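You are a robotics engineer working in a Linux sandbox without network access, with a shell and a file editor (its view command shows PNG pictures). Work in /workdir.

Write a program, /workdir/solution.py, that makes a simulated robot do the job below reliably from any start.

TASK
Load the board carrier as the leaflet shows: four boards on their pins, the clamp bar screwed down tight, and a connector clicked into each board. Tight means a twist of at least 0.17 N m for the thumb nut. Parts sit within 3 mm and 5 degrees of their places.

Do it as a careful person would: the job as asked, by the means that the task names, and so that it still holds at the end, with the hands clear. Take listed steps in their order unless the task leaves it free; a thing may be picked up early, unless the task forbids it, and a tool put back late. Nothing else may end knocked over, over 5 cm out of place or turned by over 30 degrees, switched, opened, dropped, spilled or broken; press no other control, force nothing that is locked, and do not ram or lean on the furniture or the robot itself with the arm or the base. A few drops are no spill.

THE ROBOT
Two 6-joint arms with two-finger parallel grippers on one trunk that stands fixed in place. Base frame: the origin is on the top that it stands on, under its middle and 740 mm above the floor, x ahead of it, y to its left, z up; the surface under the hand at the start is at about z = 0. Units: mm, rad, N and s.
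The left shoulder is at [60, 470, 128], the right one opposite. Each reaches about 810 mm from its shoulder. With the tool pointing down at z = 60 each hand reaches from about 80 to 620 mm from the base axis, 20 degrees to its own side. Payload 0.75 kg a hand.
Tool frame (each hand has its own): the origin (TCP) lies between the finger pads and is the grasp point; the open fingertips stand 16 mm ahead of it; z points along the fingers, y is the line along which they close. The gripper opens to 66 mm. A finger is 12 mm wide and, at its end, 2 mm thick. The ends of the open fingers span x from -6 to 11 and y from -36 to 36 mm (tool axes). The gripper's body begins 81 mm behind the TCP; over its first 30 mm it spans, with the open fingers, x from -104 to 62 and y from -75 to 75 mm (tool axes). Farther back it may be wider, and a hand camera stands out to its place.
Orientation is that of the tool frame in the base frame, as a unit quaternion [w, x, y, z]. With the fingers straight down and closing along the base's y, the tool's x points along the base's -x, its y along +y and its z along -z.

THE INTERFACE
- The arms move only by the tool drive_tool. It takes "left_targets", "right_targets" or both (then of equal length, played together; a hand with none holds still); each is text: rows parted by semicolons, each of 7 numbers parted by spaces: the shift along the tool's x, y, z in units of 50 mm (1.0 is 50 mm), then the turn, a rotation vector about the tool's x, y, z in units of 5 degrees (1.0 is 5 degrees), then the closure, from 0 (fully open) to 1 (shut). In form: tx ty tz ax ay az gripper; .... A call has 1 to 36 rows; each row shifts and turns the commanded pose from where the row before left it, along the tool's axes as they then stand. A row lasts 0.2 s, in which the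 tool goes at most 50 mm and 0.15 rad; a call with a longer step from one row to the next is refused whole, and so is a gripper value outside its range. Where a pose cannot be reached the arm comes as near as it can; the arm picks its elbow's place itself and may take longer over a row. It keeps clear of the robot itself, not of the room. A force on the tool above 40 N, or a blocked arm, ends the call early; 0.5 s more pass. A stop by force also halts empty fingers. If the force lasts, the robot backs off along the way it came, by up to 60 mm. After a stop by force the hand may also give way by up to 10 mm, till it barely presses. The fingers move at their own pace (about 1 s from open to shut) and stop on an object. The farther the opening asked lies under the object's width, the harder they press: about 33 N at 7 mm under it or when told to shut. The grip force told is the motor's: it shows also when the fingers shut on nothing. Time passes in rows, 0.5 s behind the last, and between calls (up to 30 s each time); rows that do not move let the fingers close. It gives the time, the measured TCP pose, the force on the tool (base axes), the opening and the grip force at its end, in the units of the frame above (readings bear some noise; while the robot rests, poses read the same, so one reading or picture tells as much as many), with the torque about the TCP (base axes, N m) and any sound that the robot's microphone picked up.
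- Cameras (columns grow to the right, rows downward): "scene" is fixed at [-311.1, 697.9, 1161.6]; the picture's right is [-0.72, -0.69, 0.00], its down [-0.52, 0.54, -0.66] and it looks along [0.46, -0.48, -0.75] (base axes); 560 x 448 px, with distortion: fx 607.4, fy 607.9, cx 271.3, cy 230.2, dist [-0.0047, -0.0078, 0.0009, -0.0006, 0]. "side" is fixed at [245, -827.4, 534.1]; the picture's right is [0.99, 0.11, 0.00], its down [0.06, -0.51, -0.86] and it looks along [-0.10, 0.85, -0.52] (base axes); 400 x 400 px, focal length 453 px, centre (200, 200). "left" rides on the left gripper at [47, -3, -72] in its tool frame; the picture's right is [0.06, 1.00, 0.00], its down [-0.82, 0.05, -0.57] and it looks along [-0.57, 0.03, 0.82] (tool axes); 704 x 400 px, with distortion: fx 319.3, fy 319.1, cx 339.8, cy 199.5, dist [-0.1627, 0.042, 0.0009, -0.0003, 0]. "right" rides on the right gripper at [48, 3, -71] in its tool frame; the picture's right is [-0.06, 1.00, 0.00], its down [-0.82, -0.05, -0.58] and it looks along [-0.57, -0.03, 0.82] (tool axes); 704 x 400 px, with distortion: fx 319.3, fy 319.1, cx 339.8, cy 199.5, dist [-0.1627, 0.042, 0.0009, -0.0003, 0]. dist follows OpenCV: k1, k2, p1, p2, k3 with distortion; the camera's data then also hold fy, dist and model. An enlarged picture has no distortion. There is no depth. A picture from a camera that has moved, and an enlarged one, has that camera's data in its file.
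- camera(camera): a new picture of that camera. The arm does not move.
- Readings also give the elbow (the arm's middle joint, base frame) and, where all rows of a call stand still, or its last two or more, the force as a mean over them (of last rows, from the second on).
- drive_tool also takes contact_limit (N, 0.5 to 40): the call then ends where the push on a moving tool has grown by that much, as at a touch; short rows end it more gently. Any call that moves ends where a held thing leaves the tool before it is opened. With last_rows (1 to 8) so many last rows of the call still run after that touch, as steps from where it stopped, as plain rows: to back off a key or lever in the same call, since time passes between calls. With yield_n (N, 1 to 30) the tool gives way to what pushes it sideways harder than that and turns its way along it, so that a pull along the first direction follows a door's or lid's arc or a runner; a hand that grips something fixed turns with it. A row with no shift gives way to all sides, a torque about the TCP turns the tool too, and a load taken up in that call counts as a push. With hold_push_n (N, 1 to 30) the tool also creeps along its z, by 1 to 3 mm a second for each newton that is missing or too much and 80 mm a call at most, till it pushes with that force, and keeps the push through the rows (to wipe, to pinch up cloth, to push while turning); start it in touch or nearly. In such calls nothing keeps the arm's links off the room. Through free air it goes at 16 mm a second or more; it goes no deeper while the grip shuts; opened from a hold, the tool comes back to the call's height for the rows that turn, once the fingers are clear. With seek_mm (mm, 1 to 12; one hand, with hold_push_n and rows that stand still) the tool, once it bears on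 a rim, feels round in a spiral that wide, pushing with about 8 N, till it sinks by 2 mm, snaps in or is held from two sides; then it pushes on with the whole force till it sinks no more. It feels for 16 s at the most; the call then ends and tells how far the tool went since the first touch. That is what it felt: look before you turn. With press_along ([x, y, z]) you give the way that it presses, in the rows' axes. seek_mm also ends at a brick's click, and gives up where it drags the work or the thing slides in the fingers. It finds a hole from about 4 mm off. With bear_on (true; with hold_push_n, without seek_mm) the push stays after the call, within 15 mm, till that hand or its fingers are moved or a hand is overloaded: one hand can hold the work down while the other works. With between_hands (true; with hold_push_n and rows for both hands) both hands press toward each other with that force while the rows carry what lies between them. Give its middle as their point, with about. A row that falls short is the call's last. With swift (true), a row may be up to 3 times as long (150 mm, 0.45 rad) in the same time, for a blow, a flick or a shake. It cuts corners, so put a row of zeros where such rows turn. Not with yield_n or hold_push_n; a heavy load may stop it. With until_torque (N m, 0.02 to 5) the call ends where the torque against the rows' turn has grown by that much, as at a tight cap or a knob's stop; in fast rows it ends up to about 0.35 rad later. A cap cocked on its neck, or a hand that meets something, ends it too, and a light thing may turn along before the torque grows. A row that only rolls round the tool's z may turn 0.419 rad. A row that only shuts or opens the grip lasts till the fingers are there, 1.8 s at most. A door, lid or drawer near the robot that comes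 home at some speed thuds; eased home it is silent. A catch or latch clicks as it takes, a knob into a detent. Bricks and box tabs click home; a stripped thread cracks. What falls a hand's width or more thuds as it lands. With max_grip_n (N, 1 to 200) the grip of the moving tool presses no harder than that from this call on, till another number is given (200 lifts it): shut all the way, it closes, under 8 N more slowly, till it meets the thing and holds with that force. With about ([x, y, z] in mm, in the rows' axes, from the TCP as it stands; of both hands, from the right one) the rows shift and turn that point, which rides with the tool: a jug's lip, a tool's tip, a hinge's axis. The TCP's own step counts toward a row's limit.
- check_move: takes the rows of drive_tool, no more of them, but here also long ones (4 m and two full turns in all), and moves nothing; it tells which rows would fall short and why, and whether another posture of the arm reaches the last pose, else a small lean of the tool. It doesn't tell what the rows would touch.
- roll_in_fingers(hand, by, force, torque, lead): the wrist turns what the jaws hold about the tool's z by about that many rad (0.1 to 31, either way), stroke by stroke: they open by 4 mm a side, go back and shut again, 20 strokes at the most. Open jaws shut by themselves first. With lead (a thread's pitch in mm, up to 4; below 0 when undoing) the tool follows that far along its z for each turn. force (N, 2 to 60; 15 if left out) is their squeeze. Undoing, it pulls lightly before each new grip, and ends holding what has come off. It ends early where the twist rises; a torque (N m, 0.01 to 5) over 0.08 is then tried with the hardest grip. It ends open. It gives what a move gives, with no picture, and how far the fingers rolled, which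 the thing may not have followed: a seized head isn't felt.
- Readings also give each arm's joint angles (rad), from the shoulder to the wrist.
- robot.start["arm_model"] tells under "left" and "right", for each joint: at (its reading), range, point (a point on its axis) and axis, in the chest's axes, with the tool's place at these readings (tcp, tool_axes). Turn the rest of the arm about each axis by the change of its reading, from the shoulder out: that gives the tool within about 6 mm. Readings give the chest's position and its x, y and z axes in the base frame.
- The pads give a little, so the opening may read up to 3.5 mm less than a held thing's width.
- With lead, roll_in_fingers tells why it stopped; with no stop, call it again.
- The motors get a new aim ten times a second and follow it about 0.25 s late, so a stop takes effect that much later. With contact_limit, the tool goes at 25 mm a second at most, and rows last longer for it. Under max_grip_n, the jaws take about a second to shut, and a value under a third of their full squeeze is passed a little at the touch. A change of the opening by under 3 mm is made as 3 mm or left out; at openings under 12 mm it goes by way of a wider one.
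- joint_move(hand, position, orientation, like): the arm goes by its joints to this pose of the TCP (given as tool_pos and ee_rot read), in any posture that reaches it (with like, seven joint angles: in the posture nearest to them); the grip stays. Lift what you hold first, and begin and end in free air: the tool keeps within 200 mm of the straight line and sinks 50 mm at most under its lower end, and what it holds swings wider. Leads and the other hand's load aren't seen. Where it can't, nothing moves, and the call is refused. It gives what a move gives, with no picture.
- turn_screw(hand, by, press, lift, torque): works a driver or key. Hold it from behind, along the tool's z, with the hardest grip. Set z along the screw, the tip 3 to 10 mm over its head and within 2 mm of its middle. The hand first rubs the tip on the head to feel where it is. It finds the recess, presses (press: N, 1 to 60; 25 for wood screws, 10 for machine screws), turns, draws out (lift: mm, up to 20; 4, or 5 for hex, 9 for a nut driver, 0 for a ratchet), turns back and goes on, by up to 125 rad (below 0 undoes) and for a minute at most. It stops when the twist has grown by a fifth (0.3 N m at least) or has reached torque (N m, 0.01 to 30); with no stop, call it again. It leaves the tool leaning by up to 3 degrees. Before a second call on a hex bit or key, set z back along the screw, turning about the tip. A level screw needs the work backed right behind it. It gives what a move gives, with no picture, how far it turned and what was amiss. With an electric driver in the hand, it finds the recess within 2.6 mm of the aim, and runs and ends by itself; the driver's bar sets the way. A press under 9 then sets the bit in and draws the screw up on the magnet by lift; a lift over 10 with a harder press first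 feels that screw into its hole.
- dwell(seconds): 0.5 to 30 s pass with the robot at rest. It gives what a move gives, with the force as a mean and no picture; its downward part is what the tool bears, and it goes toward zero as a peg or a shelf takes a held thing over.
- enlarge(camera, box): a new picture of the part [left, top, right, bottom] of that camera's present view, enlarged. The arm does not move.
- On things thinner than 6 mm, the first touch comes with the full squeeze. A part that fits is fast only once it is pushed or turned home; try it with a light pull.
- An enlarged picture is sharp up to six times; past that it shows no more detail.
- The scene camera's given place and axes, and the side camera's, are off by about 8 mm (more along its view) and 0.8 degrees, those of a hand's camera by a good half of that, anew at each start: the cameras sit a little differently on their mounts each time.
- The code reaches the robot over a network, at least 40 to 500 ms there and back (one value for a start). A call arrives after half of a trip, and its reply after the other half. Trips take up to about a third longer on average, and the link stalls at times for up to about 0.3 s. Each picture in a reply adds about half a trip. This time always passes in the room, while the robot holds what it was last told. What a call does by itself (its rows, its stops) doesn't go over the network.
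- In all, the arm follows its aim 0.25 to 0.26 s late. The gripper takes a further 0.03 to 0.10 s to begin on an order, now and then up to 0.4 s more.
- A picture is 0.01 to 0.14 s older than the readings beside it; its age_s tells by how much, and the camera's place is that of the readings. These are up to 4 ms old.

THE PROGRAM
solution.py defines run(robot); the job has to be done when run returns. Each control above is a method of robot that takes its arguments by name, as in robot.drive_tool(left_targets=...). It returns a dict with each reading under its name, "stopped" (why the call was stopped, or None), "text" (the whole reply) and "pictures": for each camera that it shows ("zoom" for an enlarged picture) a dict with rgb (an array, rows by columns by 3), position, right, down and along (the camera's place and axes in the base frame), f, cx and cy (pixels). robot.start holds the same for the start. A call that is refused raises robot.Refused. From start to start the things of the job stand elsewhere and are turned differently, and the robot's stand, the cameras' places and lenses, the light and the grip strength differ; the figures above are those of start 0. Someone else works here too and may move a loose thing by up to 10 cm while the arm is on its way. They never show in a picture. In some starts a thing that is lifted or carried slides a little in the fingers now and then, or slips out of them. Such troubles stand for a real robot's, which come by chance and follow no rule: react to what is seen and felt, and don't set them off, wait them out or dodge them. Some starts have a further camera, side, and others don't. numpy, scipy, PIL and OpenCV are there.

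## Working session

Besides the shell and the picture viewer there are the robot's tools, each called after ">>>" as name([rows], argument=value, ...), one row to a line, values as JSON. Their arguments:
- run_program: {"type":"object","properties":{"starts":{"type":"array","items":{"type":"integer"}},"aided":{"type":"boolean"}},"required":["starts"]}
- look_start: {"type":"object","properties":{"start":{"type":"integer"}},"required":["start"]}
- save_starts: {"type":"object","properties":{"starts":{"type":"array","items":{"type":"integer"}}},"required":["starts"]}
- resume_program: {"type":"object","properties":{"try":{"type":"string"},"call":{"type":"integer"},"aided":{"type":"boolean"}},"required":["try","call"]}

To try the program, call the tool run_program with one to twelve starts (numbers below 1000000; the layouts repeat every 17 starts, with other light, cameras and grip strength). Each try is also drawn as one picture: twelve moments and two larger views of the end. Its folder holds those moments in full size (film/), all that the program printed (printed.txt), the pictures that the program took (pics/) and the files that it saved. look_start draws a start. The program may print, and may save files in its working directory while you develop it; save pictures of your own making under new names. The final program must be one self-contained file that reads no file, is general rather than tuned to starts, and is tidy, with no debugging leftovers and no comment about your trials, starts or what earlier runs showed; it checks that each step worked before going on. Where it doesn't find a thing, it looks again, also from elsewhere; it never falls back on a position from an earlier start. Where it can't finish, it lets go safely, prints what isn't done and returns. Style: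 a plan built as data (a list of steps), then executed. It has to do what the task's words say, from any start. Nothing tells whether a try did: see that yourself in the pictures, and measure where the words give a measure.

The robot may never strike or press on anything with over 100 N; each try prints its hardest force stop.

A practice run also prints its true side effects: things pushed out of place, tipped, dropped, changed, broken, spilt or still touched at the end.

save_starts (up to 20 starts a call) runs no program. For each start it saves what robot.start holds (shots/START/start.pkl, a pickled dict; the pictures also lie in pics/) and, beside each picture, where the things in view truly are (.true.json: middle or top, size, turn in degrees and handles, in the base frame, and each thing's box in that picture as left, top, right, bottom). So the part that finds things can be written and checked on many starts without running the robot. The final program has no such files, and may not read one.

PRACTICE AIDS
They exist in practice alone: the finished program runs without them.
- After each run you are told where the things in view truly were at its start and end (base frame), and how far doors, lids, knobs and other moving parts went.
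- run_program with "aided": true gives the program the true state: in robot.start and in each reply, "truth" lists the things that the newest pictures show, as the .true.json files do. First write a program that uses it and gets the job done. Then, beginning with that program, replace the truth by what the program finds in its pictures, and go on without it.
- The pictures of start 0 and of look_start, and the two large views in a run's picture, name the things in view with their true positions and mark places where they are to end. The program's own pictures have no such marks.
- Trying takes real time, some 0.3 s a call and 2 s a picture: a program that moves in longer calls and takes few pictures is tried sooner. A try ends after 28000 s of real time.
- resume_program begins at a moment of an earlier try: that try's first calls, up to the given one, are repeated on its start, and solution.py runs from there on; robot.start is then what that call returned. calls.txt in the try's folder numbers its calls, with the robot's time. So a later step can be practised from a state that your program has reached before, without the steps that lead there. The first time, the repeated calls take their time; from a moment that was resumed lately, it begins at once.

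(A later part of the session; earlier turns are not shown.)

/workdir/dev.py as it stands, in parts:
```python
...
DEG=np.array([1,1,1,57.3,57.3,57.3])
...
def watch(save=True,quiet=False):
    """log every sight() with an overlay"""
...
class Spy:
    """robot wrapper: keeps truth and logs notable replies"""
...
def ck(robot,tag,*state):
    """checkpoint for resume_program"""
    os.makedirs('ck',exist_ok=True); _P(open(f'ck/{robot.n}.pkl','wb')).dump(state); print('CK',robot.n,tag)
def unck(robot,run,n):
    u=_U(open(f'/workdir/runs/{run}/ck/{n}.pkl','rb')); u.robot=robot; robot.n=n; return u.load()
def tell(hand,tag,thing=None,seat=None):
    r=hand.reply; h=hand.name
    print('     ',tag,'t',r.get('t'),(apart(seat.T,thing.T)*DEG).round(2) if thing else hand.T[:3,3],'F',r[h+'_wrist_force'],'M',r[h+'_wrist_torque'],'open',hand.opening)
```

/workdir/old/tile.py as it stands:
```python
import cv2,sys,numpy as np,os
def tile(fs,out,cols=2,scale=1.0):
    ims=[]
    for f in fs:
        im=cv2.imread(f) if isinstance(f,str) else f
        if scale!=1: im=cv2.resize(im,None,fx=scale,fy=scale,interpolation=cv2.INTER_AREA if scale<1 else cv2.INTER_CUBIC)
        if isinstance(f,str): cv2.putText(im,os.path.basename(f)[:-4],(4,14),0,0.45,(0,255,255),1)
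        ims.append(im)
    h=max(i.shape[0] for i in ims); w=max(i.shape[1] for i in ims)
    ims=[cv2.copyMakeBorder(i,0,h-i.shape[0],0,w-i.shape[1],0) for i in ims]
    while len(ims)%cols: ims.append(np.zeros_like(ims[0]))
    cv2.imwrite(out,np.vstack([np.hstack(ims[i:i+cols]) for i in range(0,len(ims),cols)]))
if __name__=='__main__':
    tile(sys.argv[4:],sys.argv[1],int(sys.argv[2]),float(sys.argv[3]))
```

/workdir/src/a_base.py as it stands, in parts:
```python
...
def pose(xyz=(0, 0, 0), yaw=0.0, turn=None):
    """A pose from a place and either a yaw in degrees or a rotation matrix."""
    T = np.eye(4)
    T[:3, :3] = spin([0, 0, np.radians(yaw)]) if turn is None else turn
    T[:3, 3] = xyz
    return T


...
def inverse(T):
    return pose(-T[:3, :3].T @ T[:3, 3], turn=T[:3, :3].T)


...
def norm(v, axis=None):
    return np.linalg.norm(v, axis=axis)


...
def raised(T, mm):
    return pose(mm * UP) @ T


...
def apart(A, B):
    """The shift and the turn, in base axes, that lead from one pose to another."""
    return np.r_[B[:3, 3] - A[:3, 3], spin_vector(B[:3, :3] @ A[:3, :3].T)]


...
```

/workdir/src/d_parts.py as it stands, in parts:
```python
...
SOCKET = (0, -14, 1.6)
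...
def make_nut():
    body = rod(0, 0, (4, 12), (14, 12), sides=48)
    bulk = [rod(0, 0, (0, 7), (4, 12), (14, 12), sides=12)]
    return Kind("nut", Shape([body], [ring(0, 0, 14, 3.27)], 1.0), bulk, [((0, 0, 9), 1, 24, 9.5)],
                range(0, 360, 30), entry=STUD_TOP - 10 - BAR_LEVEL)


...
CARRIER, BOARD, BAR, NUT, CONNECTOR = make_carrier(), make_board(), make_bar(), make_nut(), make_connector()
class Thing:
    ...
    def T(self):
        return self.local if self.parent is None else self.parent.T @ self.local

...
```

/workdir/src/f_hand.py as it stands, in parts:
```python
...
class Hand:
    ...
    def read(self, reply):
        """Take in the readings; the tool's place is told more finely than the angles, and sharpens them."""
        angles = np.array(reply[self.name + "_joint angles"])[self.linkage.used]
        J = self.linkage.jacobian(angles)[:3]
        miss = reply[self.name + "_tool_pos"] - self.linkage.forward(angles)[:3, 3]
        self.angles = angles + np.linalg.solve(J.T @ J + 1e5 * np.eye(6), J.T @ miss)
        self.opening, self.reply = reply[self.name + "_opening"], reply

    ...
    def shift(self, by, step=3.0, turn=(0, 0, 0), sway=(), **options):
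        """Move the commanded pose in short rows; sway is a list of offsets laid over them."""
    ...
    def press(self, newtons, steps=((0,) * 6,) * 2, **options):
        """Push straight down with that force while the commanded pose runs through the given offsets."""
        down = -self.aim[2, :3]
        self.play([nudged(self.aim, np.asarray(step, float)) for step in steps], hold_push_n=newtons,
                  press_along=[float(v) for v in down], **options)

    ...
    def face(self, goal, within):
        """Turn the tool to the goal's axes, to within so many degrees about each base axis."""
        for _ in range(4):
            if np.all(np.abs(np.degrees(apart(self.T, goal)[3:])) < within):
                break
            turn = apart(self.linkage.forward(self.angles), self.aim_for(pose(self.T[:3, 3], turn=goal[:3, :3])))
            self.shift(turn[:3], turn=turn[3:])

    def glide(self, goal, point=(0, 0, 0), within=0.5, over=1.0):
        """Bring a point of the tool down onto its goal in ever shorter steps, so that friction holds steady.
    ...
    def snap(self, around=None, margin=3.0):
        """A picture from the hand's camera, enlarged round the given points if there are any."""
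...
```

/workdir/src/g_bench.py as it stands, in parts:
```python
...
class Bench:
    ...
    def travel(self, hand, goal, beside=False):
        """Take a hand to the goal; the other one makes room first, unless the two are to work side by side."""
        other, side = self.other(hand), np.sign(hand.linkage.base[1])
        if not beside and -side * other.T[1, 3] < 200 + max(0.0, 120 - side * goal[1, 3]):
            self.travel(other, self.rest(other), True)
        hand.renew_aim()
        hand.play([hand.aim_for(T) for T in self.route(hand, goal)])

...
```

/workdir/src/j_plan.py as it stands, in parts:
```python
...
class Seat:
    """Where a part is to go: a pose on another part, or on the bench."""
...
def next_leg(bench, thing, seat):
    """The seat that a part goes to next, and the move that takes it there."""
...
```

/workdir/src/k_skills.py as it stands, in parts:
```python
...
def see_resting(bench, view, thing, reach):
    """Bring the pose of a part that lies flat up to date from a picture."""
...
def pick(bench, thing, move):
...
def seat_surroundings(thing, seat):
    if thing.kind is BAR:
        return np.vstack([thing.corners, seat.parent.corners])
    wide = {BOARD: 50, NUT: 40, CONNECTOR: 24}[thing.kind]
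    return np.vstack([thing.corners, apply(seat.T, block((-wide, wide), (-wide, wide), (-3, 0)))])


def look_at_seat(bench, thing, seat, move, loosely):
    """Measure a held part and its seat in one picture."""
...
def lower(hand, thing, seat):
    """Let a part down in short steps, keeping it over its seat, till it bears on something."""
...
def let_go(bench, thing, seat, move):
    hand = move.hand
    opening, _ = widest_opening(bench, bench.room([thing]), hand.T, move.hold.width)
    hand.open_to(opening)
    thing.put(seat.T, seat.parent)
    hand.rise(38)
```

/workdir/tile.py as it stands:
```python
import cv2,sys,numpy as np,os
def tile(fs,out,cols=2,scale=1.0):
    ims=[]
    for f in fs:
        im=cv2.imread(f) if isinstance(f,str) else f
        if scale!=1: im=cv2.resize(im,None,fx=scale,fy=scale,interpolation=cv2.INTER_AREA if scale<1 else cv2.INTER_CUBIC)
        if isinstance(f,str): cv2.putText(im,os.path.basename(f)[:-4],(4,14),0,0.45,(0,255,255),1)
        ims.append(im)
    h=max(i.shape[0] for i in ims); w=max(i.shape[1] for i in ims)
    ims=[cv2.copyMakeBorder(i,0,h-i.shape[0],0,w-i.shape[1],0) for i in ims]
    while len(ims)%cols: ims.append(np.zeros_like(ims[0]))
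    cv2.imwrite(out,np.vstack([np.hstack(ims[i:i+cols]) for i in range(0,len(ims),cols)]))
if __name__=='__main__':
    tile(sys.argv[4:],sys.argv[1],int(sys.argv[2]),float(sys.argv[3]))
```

View /workdir/start0/pics/000_scene.png

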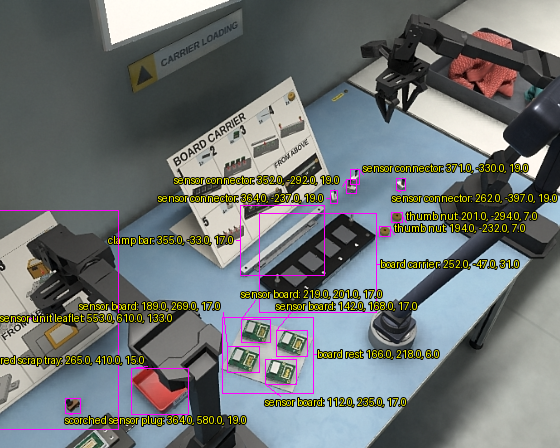

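```bash
cd /workdir && ls runs/018_start22 runs/021_start22; cat runs/021_start22/log.txt | cut -c1-230 | tail -75; cat runs/018_start22/solution.py 2>/dev/null | head -80
```

```text
runs/018_start22:
calls.txt
ck
film
film.png
log.txt
o
pics
printed.txt
solution.py

runs/021_start22:
calls.txt
film
film.png
log.txt
pics
printed.txt
solution.py
      lined t 1087.4 [ 0.14 -0.24 12.74 -0.88  0.63 -0.13] F [0.1, -1.7, 1.1] M [0.14, 0.03, -0.05] open 23.1
      down t 1094.8 [-0.61 -0.58  6.45 -1.35  0.6  -0.28] F [-0.9, 1.4, 10.9] M [0.23, 0.04, -0.07] open 23.1
first 1099.2 off [ 0.7 -1.1 -2. ] tilt 6.8 j6 -3.06 cmd -3.06 F [1.8, -7.0, -3.9] M [-0.13, -0.16, 0.07] 22.1 None None
     [('clamp', 106.0, [43.0, 52.0]), ('thumb', 41.0, [57.0, 71.0])]
back 1103.8 off [-1.6  1.9 -2.6] tilt 6.2 j6 2.135 cmd 2.141 F [0.3, 1.2, -0.7] M [-0.12, -0.05, 0.0] 35.9 None None
  fix 1104.9 off [-1.5  0.9 -0. ] tilt 6.0 j6 2.136 cmd 2.139 F [-1.0, 2.6, -1.6] M [-0.15, -0.06, -0.01] 35.9 None None
   [575] drive_tool {'until_torque': 0.12} stopped=None {'t': 1109.7}
fwd 1109.7 off [ 0.3  0.1 -0.2] tilt 5.9 j6 -3.042 cmd -3.061 F [-0.2, 2.6, 4.0] M [0.19, 0.09, 0.05] 21.8 None None
     [('clamp', 106.0, [43.0, 52.0]), ('thumb', 88.0, [57.0, 71.0])]
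back 1114.2 off [-0.5 -1.2  0.6] tilt 6.3 j6 2.133 cmd 2.138 F [0.2, -0.1, 2.5] M [0.13, 0.07, 0.02] 35.7 None None
   [580] drive_tool {'until_torque': 0.12} stopped=None {'t': 1119.1}
fwd 1119.1 off [ 0.5 -0.9 -0.5] tilt 6.1 j6 -3.054 cmd -3.062 F [0.4, 3.2, 0.3] M [-0.08, -0.07, -0.02] 21.8 None None
     [('clamp', 106.0, [43.0, 52.0]), ('thumb', 132.0, [56.0, 70.0])]
back 1123.6 off [ 0.1 -0.7  0.4] tilt 6.3 j6 2.121 cmd 2.136 F [-0.5, -0.7, 0.3] M [-0.06, -0.09, -0.02] 35.7 None None
   [585] drive_tool {'until_torque': 0.12} stopped=None {'t': 1128.3}
fwd 1128.3 off [ 0.4 -0.2 -0.4] tilt 6.0 j6 -3.056 cmd -3.064 F [-0.8, -0.1, 1.9] M [0.16, 0.07, -0.02] 21.8 None None
     [('clamp', 106.0, [43.0, 52.0]), ('thumb', 178.0, [55.0, 69.0])]
back 1132.9 off [-0.3 -0.9  0.4] tilt 6.4 j6 2.126 cmd 2.136 F [-0.1, -0.9, 0.4] M [0.09, 0.06, 0.04] 35.7 None None
   [590] drive_tool {'until_torque': 0.12} stopped=None {'t': 1139.3}
fwd 1139.3 off [ 0.3 -0.9 -0.8] tilt 6.4 j6 -3.054 cmd -3.064 F [1.6, -2.3, 2.3] M [0.12, 0.04, 0.06] 21.8 None None
     [('clamp', 106.0, [43.0, 52.0]), ('thumb', -138.0, [54.0, 68.0])]
back 1143.8 off [-0.6 -0.3 -0.3] tilt 6.5 j6 2.126 cmd 2.136 F [-0.8, 1.0, 0.7] M [-0.11, -0.07, -0.04] 35.7 None None
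   [595] drive_tool {'until_torque': 0.12} stopped=None {'t': 1149.3}
fwd 1149.3 off [ 0.4 -1.2 -1.2] tilt 6.5 j6 -3.054 cmd -3.065 F [0.7, -2.1, -0.5] M [-0.15, -0.11, 0.02] 21.8 None None
     [('clamp', 106.0, [43.0, 52.0]), ('thumb', -93.0, [53.0, 67.0])]
back 1153.8 off [-0.4 -0.7 -0.6] tilt 6.4 j6 2.128 cmd 2.136 F [-0.3, 0.3, -0.4] M [-0.16, -0.13, -0.01] 35.7 None None
   slow 1156.3 off [-0.7  0.  -0.8] tilt 6.4 j6 1.632 cmd 1.616 F [-0.4, -0.7, 2.0] M [0.32, 0.12, 0.04] 23.5 None None
   slow 1157.8 off [-1.7  0.2 -0.8] tilt 6.5 j6 1.108 cmd 1.096 F [-1.2, 2.2, 6.0] M [0.12, 0.02, 0.06] 22.7 None None
   slow 1159.5 off [-1.4  1.3 -0.7] tilt 6.3 j6 0.588 cmd 0.576 F [0.1, 1.3, 3.9] M [0.12, -0.03, 0.0] 22.3 None None
   slow 1161.2 off [-0.9  1.6 -0.8] tilt 6.3 j6 0.063 cmd 0.056 F [-0.4, 2.8, 4.2] M [0.13, -0.14, 0.05] 21.8 None None
   slow 1162.6 off [ 0.1  1.8 -1. ] tilt 6.2 j6 -0.457 cmd -0.464 F [-0.3, 3.1, 0.1] M [0.07, 0.05, -0.02] 21.6 None None
   slow 1164.1 off [ 1.   1.4 -0.8] tilt 6.2 j6 -0.974 cmd -0.985 F [1.5, -0.4, 0.4] M [0.33, 0.23, -0.02] 21.8 None None
   slow 1165.5 off [ 1.2  0.9 -0.7] tilt 6.3 j6 -1.503 cmd -1.505 F [0.8, -1.2, -0.2] M [0.4, 0.09, -0.01] 22.1 None None
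   slow 1167.0 off [ 1.7  0.3 -0.5] tilt 6.2 j6 -2.011 cmd -2.025 F [2.6, -3.9, 0.9] M [0.2, 0.0, 0.02] 22.1 None None
   slow 1168.4 off [ 1.2 -0.5 -0.4] tilt 6.3 j6 -2.538 cmd -2.545 F [0.6, -4.3, 0.2] M [0.1, -0.12, 0.01] 22.1 None None
   slow 1169.9 off [ 0.7 -1.1  0. ] tilt 6.4 j6 -3.058 cmd -3.065 F [1.6, -1.7, -0.2] M [-0.17, -0.14, 0.03] 21.8 None None
     [('clamp', 106.0, [43.0, 52.0]), ('thumb', -48.0, [52.0, 66.0])]
back 1174.5 off [-0.8 -0.8 -0.4] tilt 6.4 j6 2.129 cmd 2.134 F [-0.1, -1.7, 0.9] M [0.01, 0.0, -0.03] 35.7 None None
   slow 1177.1 off [-1.9 -0.7 -0.6] tilt 6.6 j6 1.621 cmd 1.614 F [-1.5, -2.1, 2.4] M [0.21, 0.01, 0.01] 22.5 None None
   slow 1178.5 off [-2.4  0.5 -0.9] tilt 6.3 j6 1.107 cmd 1.094 F [-1.3, 0.5, 3.7] M [0.05, 0.06, 0.06] 22.5 None None
   slow 1180.0 off [-1.7  1.5 -0.7] tilt 6.3 j6 0.585 cmd 0.574 F [-0.4, 3.0, 3.1] M [-0.02, -0.05, 0.07] 22.3 None None
   slow 1181.5 off [-0.7  2.  -0.8] tilt 6.1 j6 0.065 cmd 0.054 F [-1.1, 4.0, 0.8] M [0.01, 0.0, 0.04] 21.8 None None
   slow 1182.9 off [ 0.2  2.1 -0.9] tilt 6.2 j6 -0.457 cmd -0.466 F [-0.1, 1.5, 1.0] M [0.09, 0.17, 0.04] 21.6 None None
   slow 1184.4 off [ 1.2  1.7 -1. ] tilt 6.1 j6 -0.97 cmd -0.986 F [1.5, -0.2, 0.5] M [0.31, 0.29, 0.01] 21.8 None None
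   slow 1185.9 off [ 1.6  1.  -0.7] tilt 6.2 j6 -1.489 cmd -1.507 F [1.2, -2.2, 1.0] M [0.3, 0.1, 0.04] 22.1 None None
   slow 1187.3 off [ 2.   0.3 -0.6] tilt 6.3 j6 -2.025 cmd -2.027 F [1.3, -5.9, -2.2] M [0.31, -0.08, 0.04] 22.1 None None
   slow 1188.8 off [ 1.4 -0.9 -0.1] tilt 6.4 j6 -2.534 cmd -2.547 F [2.3, -6.1, -0.4] M [0.2, -0.05, 0.0] 22.1 None None
   slow 1190.3 off [ 0.4 -1.2  0.1] tilt 6.4 j6 -3.047 cmd -3.067 F [1.1, -1.7, -1.2] M [-0.12, 0.01, 0.02] 21.8 None None
     [('clamp', 107.0, [41.0, 57.0]), ('thumb', -2.0, [51.0, 65.0])]
back 1194.9 off [-1.3  0.4 -0.1] tilt 6.2 j6 2.119 cmd 2.132 F [-0.8, 1.7, -0.3] M [-0.06, -0.09, -0.05] 35.7 None None
   slow 1197.5 off [-0.6  0.2 -0.1] tilt 6.4 j6 1.623 cmd 1.612 F [0.4, -2.3, -0.6] M [0.16, 0.03, 0.04] 23.3 None None
   slow 1198.9 off [-0.4  0.5 -0. ] tilt 6.4 j6 1.1 cmd 1.092 F [0.3, -0.1, 2.4] M [0.19, -0.07, 0.02] 23.5 None None
   slow 1200.4 off [-0.4  0.7  0.2] tilt 6.4 j6 0.588 cmd 0.572 F [0.2, 0.5, 0.8] M [-0.07, -0.02, 0.08] 23.3 None None
   slow 1201.9 off [-0.2  0.6  0.3] tilt 6.5 j6 0.086 cmd 0.052 F [0.3, -1.6, 2.6] M [0.26, -0.06, 0.23] 23.5 None None
   slow 1203.3 off [0.  0.5 0.4] tilt 6.4 j6 -0.428 cmd -0.468 F [0.3, -2.9, 0.6] M [-0.03, -0.04, 0.27] 21.6 None None
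   slow 1204.8 off [ 1.   2.3 -0.1] tilt 6.0 j6 -0.951 cmd -0.989 F [0.7, 2.0, 2.3] M [0.02, -0.05, 0.26] 23.1 None None
   slow 1206.2 off [ 8.4  2.9 -0.2] tilt 5.9 j6 -1.503 cmd -1.509 F [6.6, -2.6, -0.2] M [0.31, 0.03, -0.01] 18.7 None None
   [635] drive_tool {} stopped=stopped in row 4 (left hand): the held thing left the tool; the commanded pose is now the measured one {'t': 1208.2, 'stopped in row 4 (left hand)': 'the held thing left the tool; the commanded pose 
import sys; sys.path.insert(0,'/workdir')
from dev import *
import dev
def spiral(mm,n=30):
    k=np.arange(1,n+1); a=k*2*np.pi/6; r=mm*np.minimum(1,k/(0.7*n))
    return [np.r_[r[i]*np.cos(a[i]),r[i]*np.sin(a[i]),0,0,0,0] for i in range(n)]+[np.zeros(6)]*2
def run(robot):
    sys.stdout=open('log.txt','w',buffering=1); t=time.time(); robot=Spy(robot)
    b=Bench(robot)
    for h in sorted(b.hands,key=lambda h:abs(h.T[1,3])): b.travel(h,b.rest(h))
    for h in b.hands: h.find_mount([h.plain,h.snap()])
    views=survey(b,0); find_carrier(b,views); find_leaflets(b,views); find_parts(b,views)
    if missing(b): find_parts(b,survey(b,1))
    print('missing',[k.name for k in missing(b)],time.time()-t); watch(); ck(robot,'found',b)
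    of=lambda k:[x for x in b.things if x.kind is k and x.parent is None]
    def do(k,seat,off):
        th=min(of(k),key=lambda x:norm(apart(x.T,seat.T)[:2]))
        for _ in range(3):
            st,m=next_leg(b,th,seat); hand=m.hand; print('==',k.name,m.hand.name,m.hold.width,m.hold.lean,robot.n)
            pick(b,th,m); target=Seat(st.parent,st.local@pose(yaw=m.seat_turn))
            goal=lambda h,o=(0,0,0): raised(target.T@pose(o),k.entry+h)@inverse(th.local)
            def look(first):
                view=hand.snap(seat_surroundings(th,st),4); see_held(b,view,th,first)
                if st.parent: see_resting(b,view,st.parent,12 if first else 3)
            b.travel(hand,goal(25)); look(True)
            for attempt in range(4):
                hand.face(goal(0),(0.7,0.7,0.2) if k is BAR else (1.5,1.5,1))
                hand.glide(goal(7),th.local[:3,3],1.0); look(False); ck(robot,'over',b,th,st,m,target)
                hand.glide(goal(2.5,off if attempt==0 else (0,0,0)),th.local[:3,3],0.6); tell(hand,'lined',th,target)
                hand.press(2); tell(hand,'pressed',th,target)
                for mm in (2.5,4.5):
                    if height_over(th,target)>2: hand.press(2,spiral(mm)); tell(hand,f'spiral {mm}',th,target)
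                look(True); tell(hand,'looked',th,target)
                if height_over(th,target)<2: break
                hand.rise(k.entry+15-height_over(th,target)); hand.renew_aim()
            let_go(b,th,target,m)
            view=hand.snap(seat_surroundings(th,st),4)
            if st.parent: see_resting(b,view,st.parent,3)
            see_resting(b,view,th,4)
            print('   seated',apart(target.T,th.T)*DEG,[t for t in robot.truth if k.name in t['name'] and norm(th.T[:2,3]-t['centre'][:2])<20]); ck(robot,'put',b)
            if st is seat: return th
    bs=[do(BOARD,s,o) for s,o in zip(sorted([Seat(b.carrier,pose((x,0,PAD_TOP))) for x in PADS],key=lambda s:s.T[1,3]),((0,0,0),(2,0,0),(0,2,0),(-2,-2,0)))]
    do(BAR,Seat(b.carrier,pose((0,12,42.75))),(0,0,0))
    print(time.time()-t)
```

```bash
cd /workdir && python - <<'E'
import re
p='src/d_parts.py'; s=open(p).read()
s=s.replace("body = rod(0, 0, (4, 12), (14, 12), sides=48)","body = rod(0, 0, (4, 12.25), (14, 12.25), sides=48)")
s=s.replace("[((0, 0, 9), 1, 24, 9.5)]","[((0, 0, 9), 1, 24, 10.5)]")
open(p,'w').write(s)
E
cat > solution.py <<'E'
import sys; sys.path.insert(0,'/workdir')
from dev import *
import dev
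def run(robot):
    sys.stdout=open('log.txt','w',buffering=1); t=time.time(); robot=Spy(robot)
    b,=unck(robot,'018_start22',462); watch()
    of=lambda k:[x for x in b.things if x.kind is k and x.parent is None]
    boards=[x for x in b.things if x.kind is BOARD]
    def truth(th): print('     truth',[(t['name'],t['centre'],t['yaw'],t['foot_top_z']) for t in robot.truth if 'connector' in t['name'] and norm(th.T[:2,3]-t['centre'][:2])<20])
    for board in boards[:2]:
        seat=Seat(board,pose(SOCKET)); k=CONNECTOR
        th=min(of(k),key=lambda x:norm(apart(x.T,seat.T)[:2]))
        st,m=next_leg(b,th,seat); hand=m.hand; print('==',k.name,m.hand.name,m.hold.width,m.hold.lean,robot.n,st is seat,m.price)
        pick(b,th,m); target=Seat(st.parent,st.local@pose(yaw=m.seat_turn))
        goal=lambda h: raised(target.T,k.entry+h)@inverse(th.local)
        b.travel(hand,goal(25)); look_at_seat(b,th,target,m,True); truth(th)
        hand.face(goal(0),(1,1,0.7)); hand.glide(goal(8),th.local[:3,3],1.2,3); look_at_seat(b,th,target,m,False); ck(robot,'over',b,th,st,m,target)
        hand.face(goal(0),(1,1,0.7)); hand.glide(goal(2),th.local[:3,3],0.5,2.5); tell(hand,'lined',th,target)
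        lower(hand,th,target); look_at_seat(b,th,target,m,True); tell(hand,'looked',th,target); truth(th)
        for n in (8,14,20,26):
            hand.press(n); tell(hand,f'press {n}',th,target); print(hand.reply['text'][-400:])
            look_at_seat(b,th,target,m,True); tell(hand,'looked',th,target); truth(th)
            if 'click' in hand.reply['text']: break
        hand.shift(4*UP); tell(hand,'eased',th,target)
        let_go(b,th,target,m)
        view=hand.snap(seat_surroundings(th,st),4); see_resting(b,view,st.parent,3); see_resting(b,view,th,4); print('seated',apart(target.T,th.T)*DEG); truth(th)
    print(time.time()-t)
E
```

```text
(no output)
```

>>> resume_program(try="018_start22", call=462, aided=true)

```text
start 22: the program crashed; ended at 1027 s after 80 calls; force stops 0; side effects: carrier plug4 is still touched; picture: runs/022_start22/film.png
truly, at the start (base frame, mm): board carrier middle [180.0, 32.0, 31.0], turned 107.0 degrees; sensor board middle [328.0, 344.0, 17.0], turned -94.0 degrees; sensor board middle [321.0, 270.0, 17.0], turned -99.0 degrees; sensor board middle [412.0, 336.0, 17.0], turned -97.0 degrees; sensor board middle [405.0, 262.0, 17.0], turned -93.0 degrees; clamp bar middle [435.0, 60.0, 17.0], turned -89.0 degrees; sensor connector middle [215.0, -240.0, 19.0], turned -57.0 degrees; sensor connector middle [368.0, -171.0, 19.0], turned 73.0 degrees; sensor connector middle [331.0, 90.0, 19.0], turned -177.0 degrees; sensor connector middle [323.0, -196.0, 19.0], turned 116.0 degrees; thumb nut middle [303.0, -297.0, 7.0], turned -32.0 degrees; thumb nut middle [473.0, -343.0, 7.0], turned 115.0 degrees; bar rest middle [435.0, 60.0, 6.0], turned -89.0 degrees; board rest middle [367.0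, 303.0, 6.0], turned -96.0 degrees; carrier leaflet middle [595.0, 25.0, 133.0], turned -96.0 degrees; red scrap tray middle [315.0, 510.0, 15.0], turned -90.0 degrees
truly, at the end (base frame, mm): board carrier middle [180.0, 32.0, 31.0], turned 107.0 degrees; sensor board middle [171.0, 60.0, 37.0], turned 107.0 degrees; sensor board middle [206.0, -54.0, 37.0], turned 107.0 degrees; sensor board middle [154.0, 118.0, 37.0], turned 107.0 degrees; sensor board middle [189.0, 3.0, 37.0], turned 107.0 degrees; clamp bar middle [169.0, 28.0, 47.0], turned 107.0 degrees; sensor connector middle [215.0, -240.0, 19.0], turned -57.0 degrees; sensor connector middle [368.0, -171.0, 19.0], turned 73.0 degrees; sensor connector middle [169.0, 122.0, 53.0], turned 107.0 degrees; sensor connector middle [205.0, 9.0, 56.0], turned 106.0 degrees; thumb nut middle [303.0, -297.0, 7.0], turned -32.0 degrees; thumb nut middle [473.0, -343.0, 7.0], turned 115.0 degrees; red scrap tray middle [315.0, 510.0, 15.0], turned -90.0 degrees; bar rest middle [435.0, 60.0, 6.0], turned -89.0 degrees; board rest middle [367.0, 303.0, 6.0], turned -96.0 degrees; scorched sensor plug middle [414.0, 680.0, 19.0], turned -84.0 degrees
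Traceback (most recent call last):
  File "solution.py", line 19, in run
    lower(hand,th,target); look_at_seat(b,th,target,m,True); tell(hand,'looked',th,target); truth(th)
                           ~~~~~~~~~~~~^^^^^^^^^^^^^^^^^^^^
  File "/workdir/src/k_skills.py", line 78, in look_at_seat
    see_resting(bench, view, seat.parent, 12 if loosely else 3)
    ~~~~~~~~~~~^^^^^^^^^^^^^^^^^^^^^^^^^^^^^^^^^^^^^^^^^^^^^^^^
  File "/workdir/src/k_skills.py", line 21, in see_resting
    thing.put(seen(fit, thing), thing.parent)
              ~~~~^^^^^^^^^^^^
  File "/workdir/src/k_skills.py", line 11, in seen
    raise Lost(f"the {thing.kind.name} is not seen where it should be")
dev.Lost: the board is not seen where it should be
```

```bash
cd /workdir && cut -c1-260 runs/022_start22/log.txt; ls runs/022_start22/o
```

```text
== connector left 24 0 462 True 0.3
  0 see_resti l conne f=0.69 L=239 at [330.8  95.7  -1.2] yaw -176.2 tilt 0.2 d [-0.1  0.5 -1.2 -0.1  0.2  0.1] 0.1s
  1 see_resti l conne f=0.68 L=265 at [330.7  95.7  -1.2] yaw -176.1 tilt 0.4 d [-0.   0.  -0.1 -0.4  0.2  0.1] 0.1s
  2 see_held l conne f=0.76 L=231 at [168.7 127.4  55.8] yaw 108.4 tilt 1.5 d [-0.5  0.4  0.1 -0.1 -0.1  0. ] 0.1s
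  3 see_resti l board f=0.69 L=294 at [153.7 121.1  32.2] yaw 107.7 tilt 0.0 d [-0.5  0.7 -1.2  0.  -0.  -0.2] 0.1s
     truth [('sensor connector', [171.0, 124.0, 75.0], 107.0, [55.0, 94.0])]
  4 see_held l conne f=0.72 L=230 at [166.9 126.3  47.2] yaw 107.1 tilt 1.1 d [ 0.   0.   0.1  0.   0.1 -0. ] 0.0s
  5 see_resti l board f=0.68 L=302 at [153.7 121.6  32.3] yaw 107.7 tilt 0.1 d [-0.   0.5  0.1  0.   0.1 -0. ] 0.1s
CK 484 over
      lined t 950.6 [-0.06 -0.08  6.28  0.62  0.32 -0.03] F [1.7, -2.6, 0.9] M [0.13, 0.07, 0.0] open 22.9
      lower 2.5 t 951.7 [-0.35  0.59  4.4   0.53  0.3  -0.05] F [1.0, -2.0, 1.4] M [0.1, 0.06, 0.01] open 22.9
      lower 2.5 t 952.8 [-0.17 -0.2   3.69  0.22  0.21 -0.06] F [0.1, -0.7, 2.1] M [0.13, 0.07, 0.04] open 22.9
      lower 2.5 t 953.9 [-0.8  -0.4   2.35  0.08  0.25 -0.08] F [-1.4, 0.4, 7.3] M [0.24, 0.04, 0.06] open 22.9
      lower 2.5 t 954.9 [-0.6  -0.84  1.27 -0.04  0.22 -0.19] F [-1.0, 0.8, 8.8] M [0.19, 0.05, 0.02] open 22.9
      lower 2.0 t 956.0 [-0.61 -0.82  1.21 -0.03  0.22 -0.19] F [-1.7, 2.1, 11.7] M [0.2, 0.07, -0.03] open 22.9
      lower 2.0 t 957.0 [-0.59 -0.93  1.07 -0.06  0.21 -0.19] F [-2.1, 5.1, 16.8] M [0.29, 0.05, -0.02] open 22.9
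  6 see_held l conne f=0.60 L=207 at [166.8 125.3  34.8] yaw 107.4 tilt 0.9 d [-0.2 -0.   0.1 -0.2  0.6 -0.1] 0.1s
  7 see_resti l board f=0.59 L=266 at [153.3 121.4  32.1] yaw 107.5 tilt 0.0 d [-0.3 -0.2 -0.2  0.  -0.  -0.1] 0.1s
      looked t 957.0 [-0.43 -0.72  1.39 -0.32  0.91 -0.19] F [-2.1, 5.1, 16.8] M [0.29, 0.05, -0.02] open 22.9
     truth [('sensor connector', [169.0, 122.0, 54.0], 106.0, [34.0, 73.0])]
   [497] drive_tool {'hold_push_n': 8} stopped=None {'t': 958.5}
      press 8 t 958.5 [-0.36 -0.7   1.49 -0.33  0.9  -0.19] F [-1.5, 2.4, 9.1] M [-0.08, -0.03, 0.0] open 22.9
9]
right_mean force: [-0.06, -0.5, -0.24]
right_wrist_torque: [0.04, 0.01, -0.01]
right_opening: 65.5
right_finger_force: 0.1
right_joint angles: [0.218, -0.478, 0.0, 2.063, -0.016, 1.595, 0.134]
right_elbow: [-23.0, -488.0, 422.1]
left joints allow a turn about the tool's z of: [1.396, -4.538]
chest position: [0.0, 0.2, 128.0]
chest axes: [[1.0, 0.0, 0.0001], [0.0, 1.0, 0.0], [-0.0001, 0.0, 1.0]]
  8 see_held l conne f=0.62 L=208 at [166.8 125.3  34.9] yaw 107.4 tilt 0.9 d [-0. -0. -0. -0. -0.  0.] 0.1s
  9 see_resti l board f=0.58 L=266 at [153.3 121.4  32.2] yaw 107.6 tilt 0.0 d [ 0.   0.   0.1 -0.   0.   0.1] 0.1s
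      looked t 958.5 [-0.36 -0.78  1.34 -0.28  0.87 -0.23] F [-1.5, 2.4, 9.1] M [-0.08, -0.03, 0.0] open 22.9
     truth [('sensor connector', [169.0, 122.0, 54.0], 106.0, [35.0, 73.0])]
   [499] drive_tool {'hold_push_n': 14} stopped=None {'t': 960.0}
      press 14 t 960.0 [-0.43 -0.82  1.29 -0.28  0.88 -0.24] F [-3.3, 4.7, 15.7] M [0.26, 0.07, 0.0] open 22.9
ht_mean force: [-0.49, -0.06, 0.05]
right_wrist_torque: [-0.02, 0.0, 0.02]
right_opening: 65.5
right_finger_force: 0.1
right_joint angles: [0.218, -0.478, 0.0, 2.063, -0.016, 1.595, 0.134]
right_elbow: [-23.0, -488.0, 422.1]
left joints allow a turn about the tool's z of: [1.396, -4.538]
chest position: [0.0, 0.2, 128.0]
chest axes: [[1.0, 0.0, 0.0001], [0.0, 1.0, 0.0001], [-0.0001, -0.0001, 1.0]]
 10 see_held l conne f=0.62 L=207 at [166.8 125.3  34.8] yaw 107.4 tilt 0.9 d [-0.  0. -0. -0.  0.  0.] 0.1s
 11 see_resti l board f=0.58 L=266 at [153.3 121.4  32.2] yaw 107.6 tilt 0.0 d [-0.  -0.  -0.1 -0.  -0.  -0. ] 0.1s
      looked t 960.0 [-0.43 -0.78  1.33 -0.3   0.9  -0.19] F [-3.3, 4.7, 15.7] M [0.26, 0.07, 0.0] open 22.9
     truth [('sensor connector', [169.0, 122.0, 54.0], 106.0, [35.0, 73.0])]
   [501] drive_tool {'hold_push_n': 20} stopped=None {'t': 961.4, 'heard': 'snap'}
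      press 20 t 961.4 [-0.72 -0.68  0.32 -0.42  0.88 -0.22] F [-2.9, 6.4, 20.8] M [0.31, 0.12, 0.03] open 22.9
: [0.33, -0.13, 0.03]
right_wrist_torque: [-0.01, -0.06, 0.01]
right_opening: 65.5
right_finger_force: 0.1
right_joint angles: [0.218, -0.478, 0.0, 2.063, -0.016, 1.595, 0.134]
right_elbow: [-23.0, -488.0, 422.1]
left joints allow a turn about the tool's z of: [1.396, -4.538]
chest position: [0.0, 0.2, 128.0]
chest axes: [[1.0, 0.0, 0.0001], [0.0, 1.0, 0.0001], [-0.0001, -0.0001, 1.0]]
heard: snap
 12 see_held l conne f=0.61 L=205 at [166.6 125.5  33.9] yaw 107.4 tilt 1.3 d [-0.   0.   0.2 -0.2  0.3  0. ] 0.1s
 13 see_resti l board f=0.60 L=272 at [153.4 121.4  32. ] yaw 107.6 tilt 0.0 d [ 0.1 -0.  -0.2  0.   0.  -0. ] 0.1s
      looked t 961.4 [-0.84 -0.67  0.67 -0.66  1.14 -0.21] F [-2.9, 6.4, 20.8] M [0.31, 0.12, 0.03] open 22.9
     truth [('sensor connector', [169.0, 122.0, 53.0], 106.0, [34.0, 72.0])]
   [503] drive_tool {'hold_push_n': 26} stopped=None {'t': 962.8}
      press 26 t 962.8 [-0.86 -1.05 -0.19 -0.89  1.16 -0.13] F [-4.8, 11.7, 26.0] M [0.42, 0.09, 0.04] open 22.9
ght_mean force: [-0.13, 0.1, 0.18]
right_wrist_torque: [0.02, -0.01, 0.01]
right_opening: 65.5
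right_finger_force: 0.1
right_joint angles: [0.218, -0.478, 0.0, 2.063, -0.016, 1.595, 0.134]
right_elbow: [-23.0, -488.0, 422.1]
left joints allow a turn about the tool's z of: [1.396, -4.538]
chest position: [0.0, 0.2, 128.0]
chest axes: [[1.0, 0.0, 0.0001], [0.0, 1.0, 0.0001], [-0.0001, -0.0001, 1.0]]
 14 see_held l conne f=0.63 L=207 at [166.5 125.4  33.6] yaw 107.4 tilt 1.4 d [-0.1  0.   0.8  0.   0.2 -0. ] 0.1s
 15 see_resti l board f=0.62 L=262 at [153.3 121.3  31.9] yaw 107.6 tilt 0.0 d [-0.1 -0.1 -0.1  0.   0.   0. ] 0.1s
      looked t 962.8 [-0.86 -0.99  0.71 -0.85  1.32 -0.16] F [-4.8, 11.7, 26.0] M [0.42, 0.09, 0.04] open 22.9
     truth [('sensor connector', [169.0, 122.0, 53.0], 106.0, [34.0, 72.0])]
      eased t 964.3 [-0.65 -0.87  0.64 -0.81  1.24 -0.35] F [-3.9, 6.5, 18.1] M [0.03, -0.06, 0.02] open 22.9
 16 see_resti l board f=0.70 L=471 at [153.8 121.2  32.5] yaw 107.8 tilt 0.2 d [ 0.5 -0.1  0.6 -0.1  0.2  0.2] 0.1s
 17 see_resti l conne f=0.65 L=230 at [167.  125.5  33.9] yaw 107.9 tilt 0.6 d [-0.1  0.  -0.1 -0.2  0.5  0. ] 0.1s
seated [-0.12  0.   -0.1  -0.15  0.32  0.04]
     truth [('sensor connector', [169.0, 122.0, 53.0], 107.0, [34.0, 72.0])]
== connector right 24 0 509 True 0.5
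 18 see_resti r conne f=0.72 L=241 at [ 324.5 -193.6    0.1] yaw 117.2 tilt 0.2 d [-0.1 -0.3  0.1 -0.2 -0.2 -0.3] 0.1s
 19 see_resti r conne f=0.67 L=256 at [ 324.6 -193.8   -0.3] yaw 117.2 tilt 0.3 d [ 0.  -0.2 -0.4 -0.2 -0.2 -0. ] 0.1s
 20 see_held r conne f=0.69 L=220 at [201.6   5.5  54. ] yaw 108.5 tilt 2.0 d [-0.7 -0.7  0.3 -0.2  0.   0.1] 0.1s
 21 see_resti r board f=0.66 L=169 at [190.8   4.8  31.6] yaw 107.9 tilt 0.1 d [-0.3 -0.9 -0.6  0.1 -0.1  0.1] 0.1s
     truth [('sensor connector', [202.0, 4.0, 73.0], 108.0, [54.0, 93.0])]
 22 see_held r conne f=0.72 L=220 at [204.9   9.6  44.3] yaw 107.4 tilt 0.2 d [-0. -0.  0.  0. -0.  0.] 0.0s
 23 see_resti r board f=0.63 L=176 at [190.9   4.7  31.6] yaw 107.8 tilt 0.1 d [ 0.1 -0.1 -0.   0.  -0.1 -0. ] 0.1s
CK 535 over
      lined t 1022.5 [ 0.21 -0.35  8.13  0.36  0.07 -0.5 ] F [0.1, 1.2, 1.0] M [-0.1, 0.07, 0.03] open 22.9
      lower 2.5 t 1023.6 [ 0.24  0.12  6.72  0.38  0.07 -0.49] F [-0.7, -1.8, 1.1] M [-0.12, 0.07, -0.01] open 22.9
      lower 2.5 t 1024.7 [ 0.96  1.29  5.86  0.63 -0.12 -0.45] F [1.2, 0.3, 1.5] M [-0.08, 0.09, -0.02] open 22.9
      lower 2.5 t 1025.8 [ 0.89  1.36  4.19  0.61 -0.11 -0.45] F [0.9, 1.7, 5.6] M [-0.11, 0.09, -0.05] open 22.9
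      lower 2.5 t 1027.0 [ 0.93  1.55  4.15  0.94 -0.21 -0.57] F [-0.2, 1.6, 12.8] M [-0.25, 0.04, -0.04] open 22.9
 24 see_held r conne f=0.78 L=221 at [205.2  11.1  37.2] yaw 107.3 tilt 1.0 d [-0.   0.  -0.  -0.   0.1 -0. ] 0.1s
 25 see_resti r board f=0.51 L=77 at [184.    2.4  31.7] yaw 108.0 tilt 0.0 d [-7.  -2.2  0.1  0.  -0.   0.1] 0.1s
000.jpg
000.pkl
001.jpg
001.pkl
002.jpg
002.pkl
003.pkl
004.jpg
004.pkl
005.pkl
006.jpg
006.pkl
007.pkl
008.jpg
008.pkl
009.pkl
010.jpg
010.pkl
011.pkl
012.jpg
012.pkl
013.pkl
014.jpg
014.pkl
015.pkl
016.jpg
016.pkl
017.pkl
018.jpg
018.pkl
019.jpg
019.pkl
020.jpg
020.pkl
021.pkl
022.jpg
022.pkl
023.pkl
024.jpg
024.pkl
025.pkl
```

```bash
cd /workdir && python tile.py v/a.png 2 1 runs/022_start22/o/{004,014,016,020,022,024}.jpg
```

```text
(no output)
```

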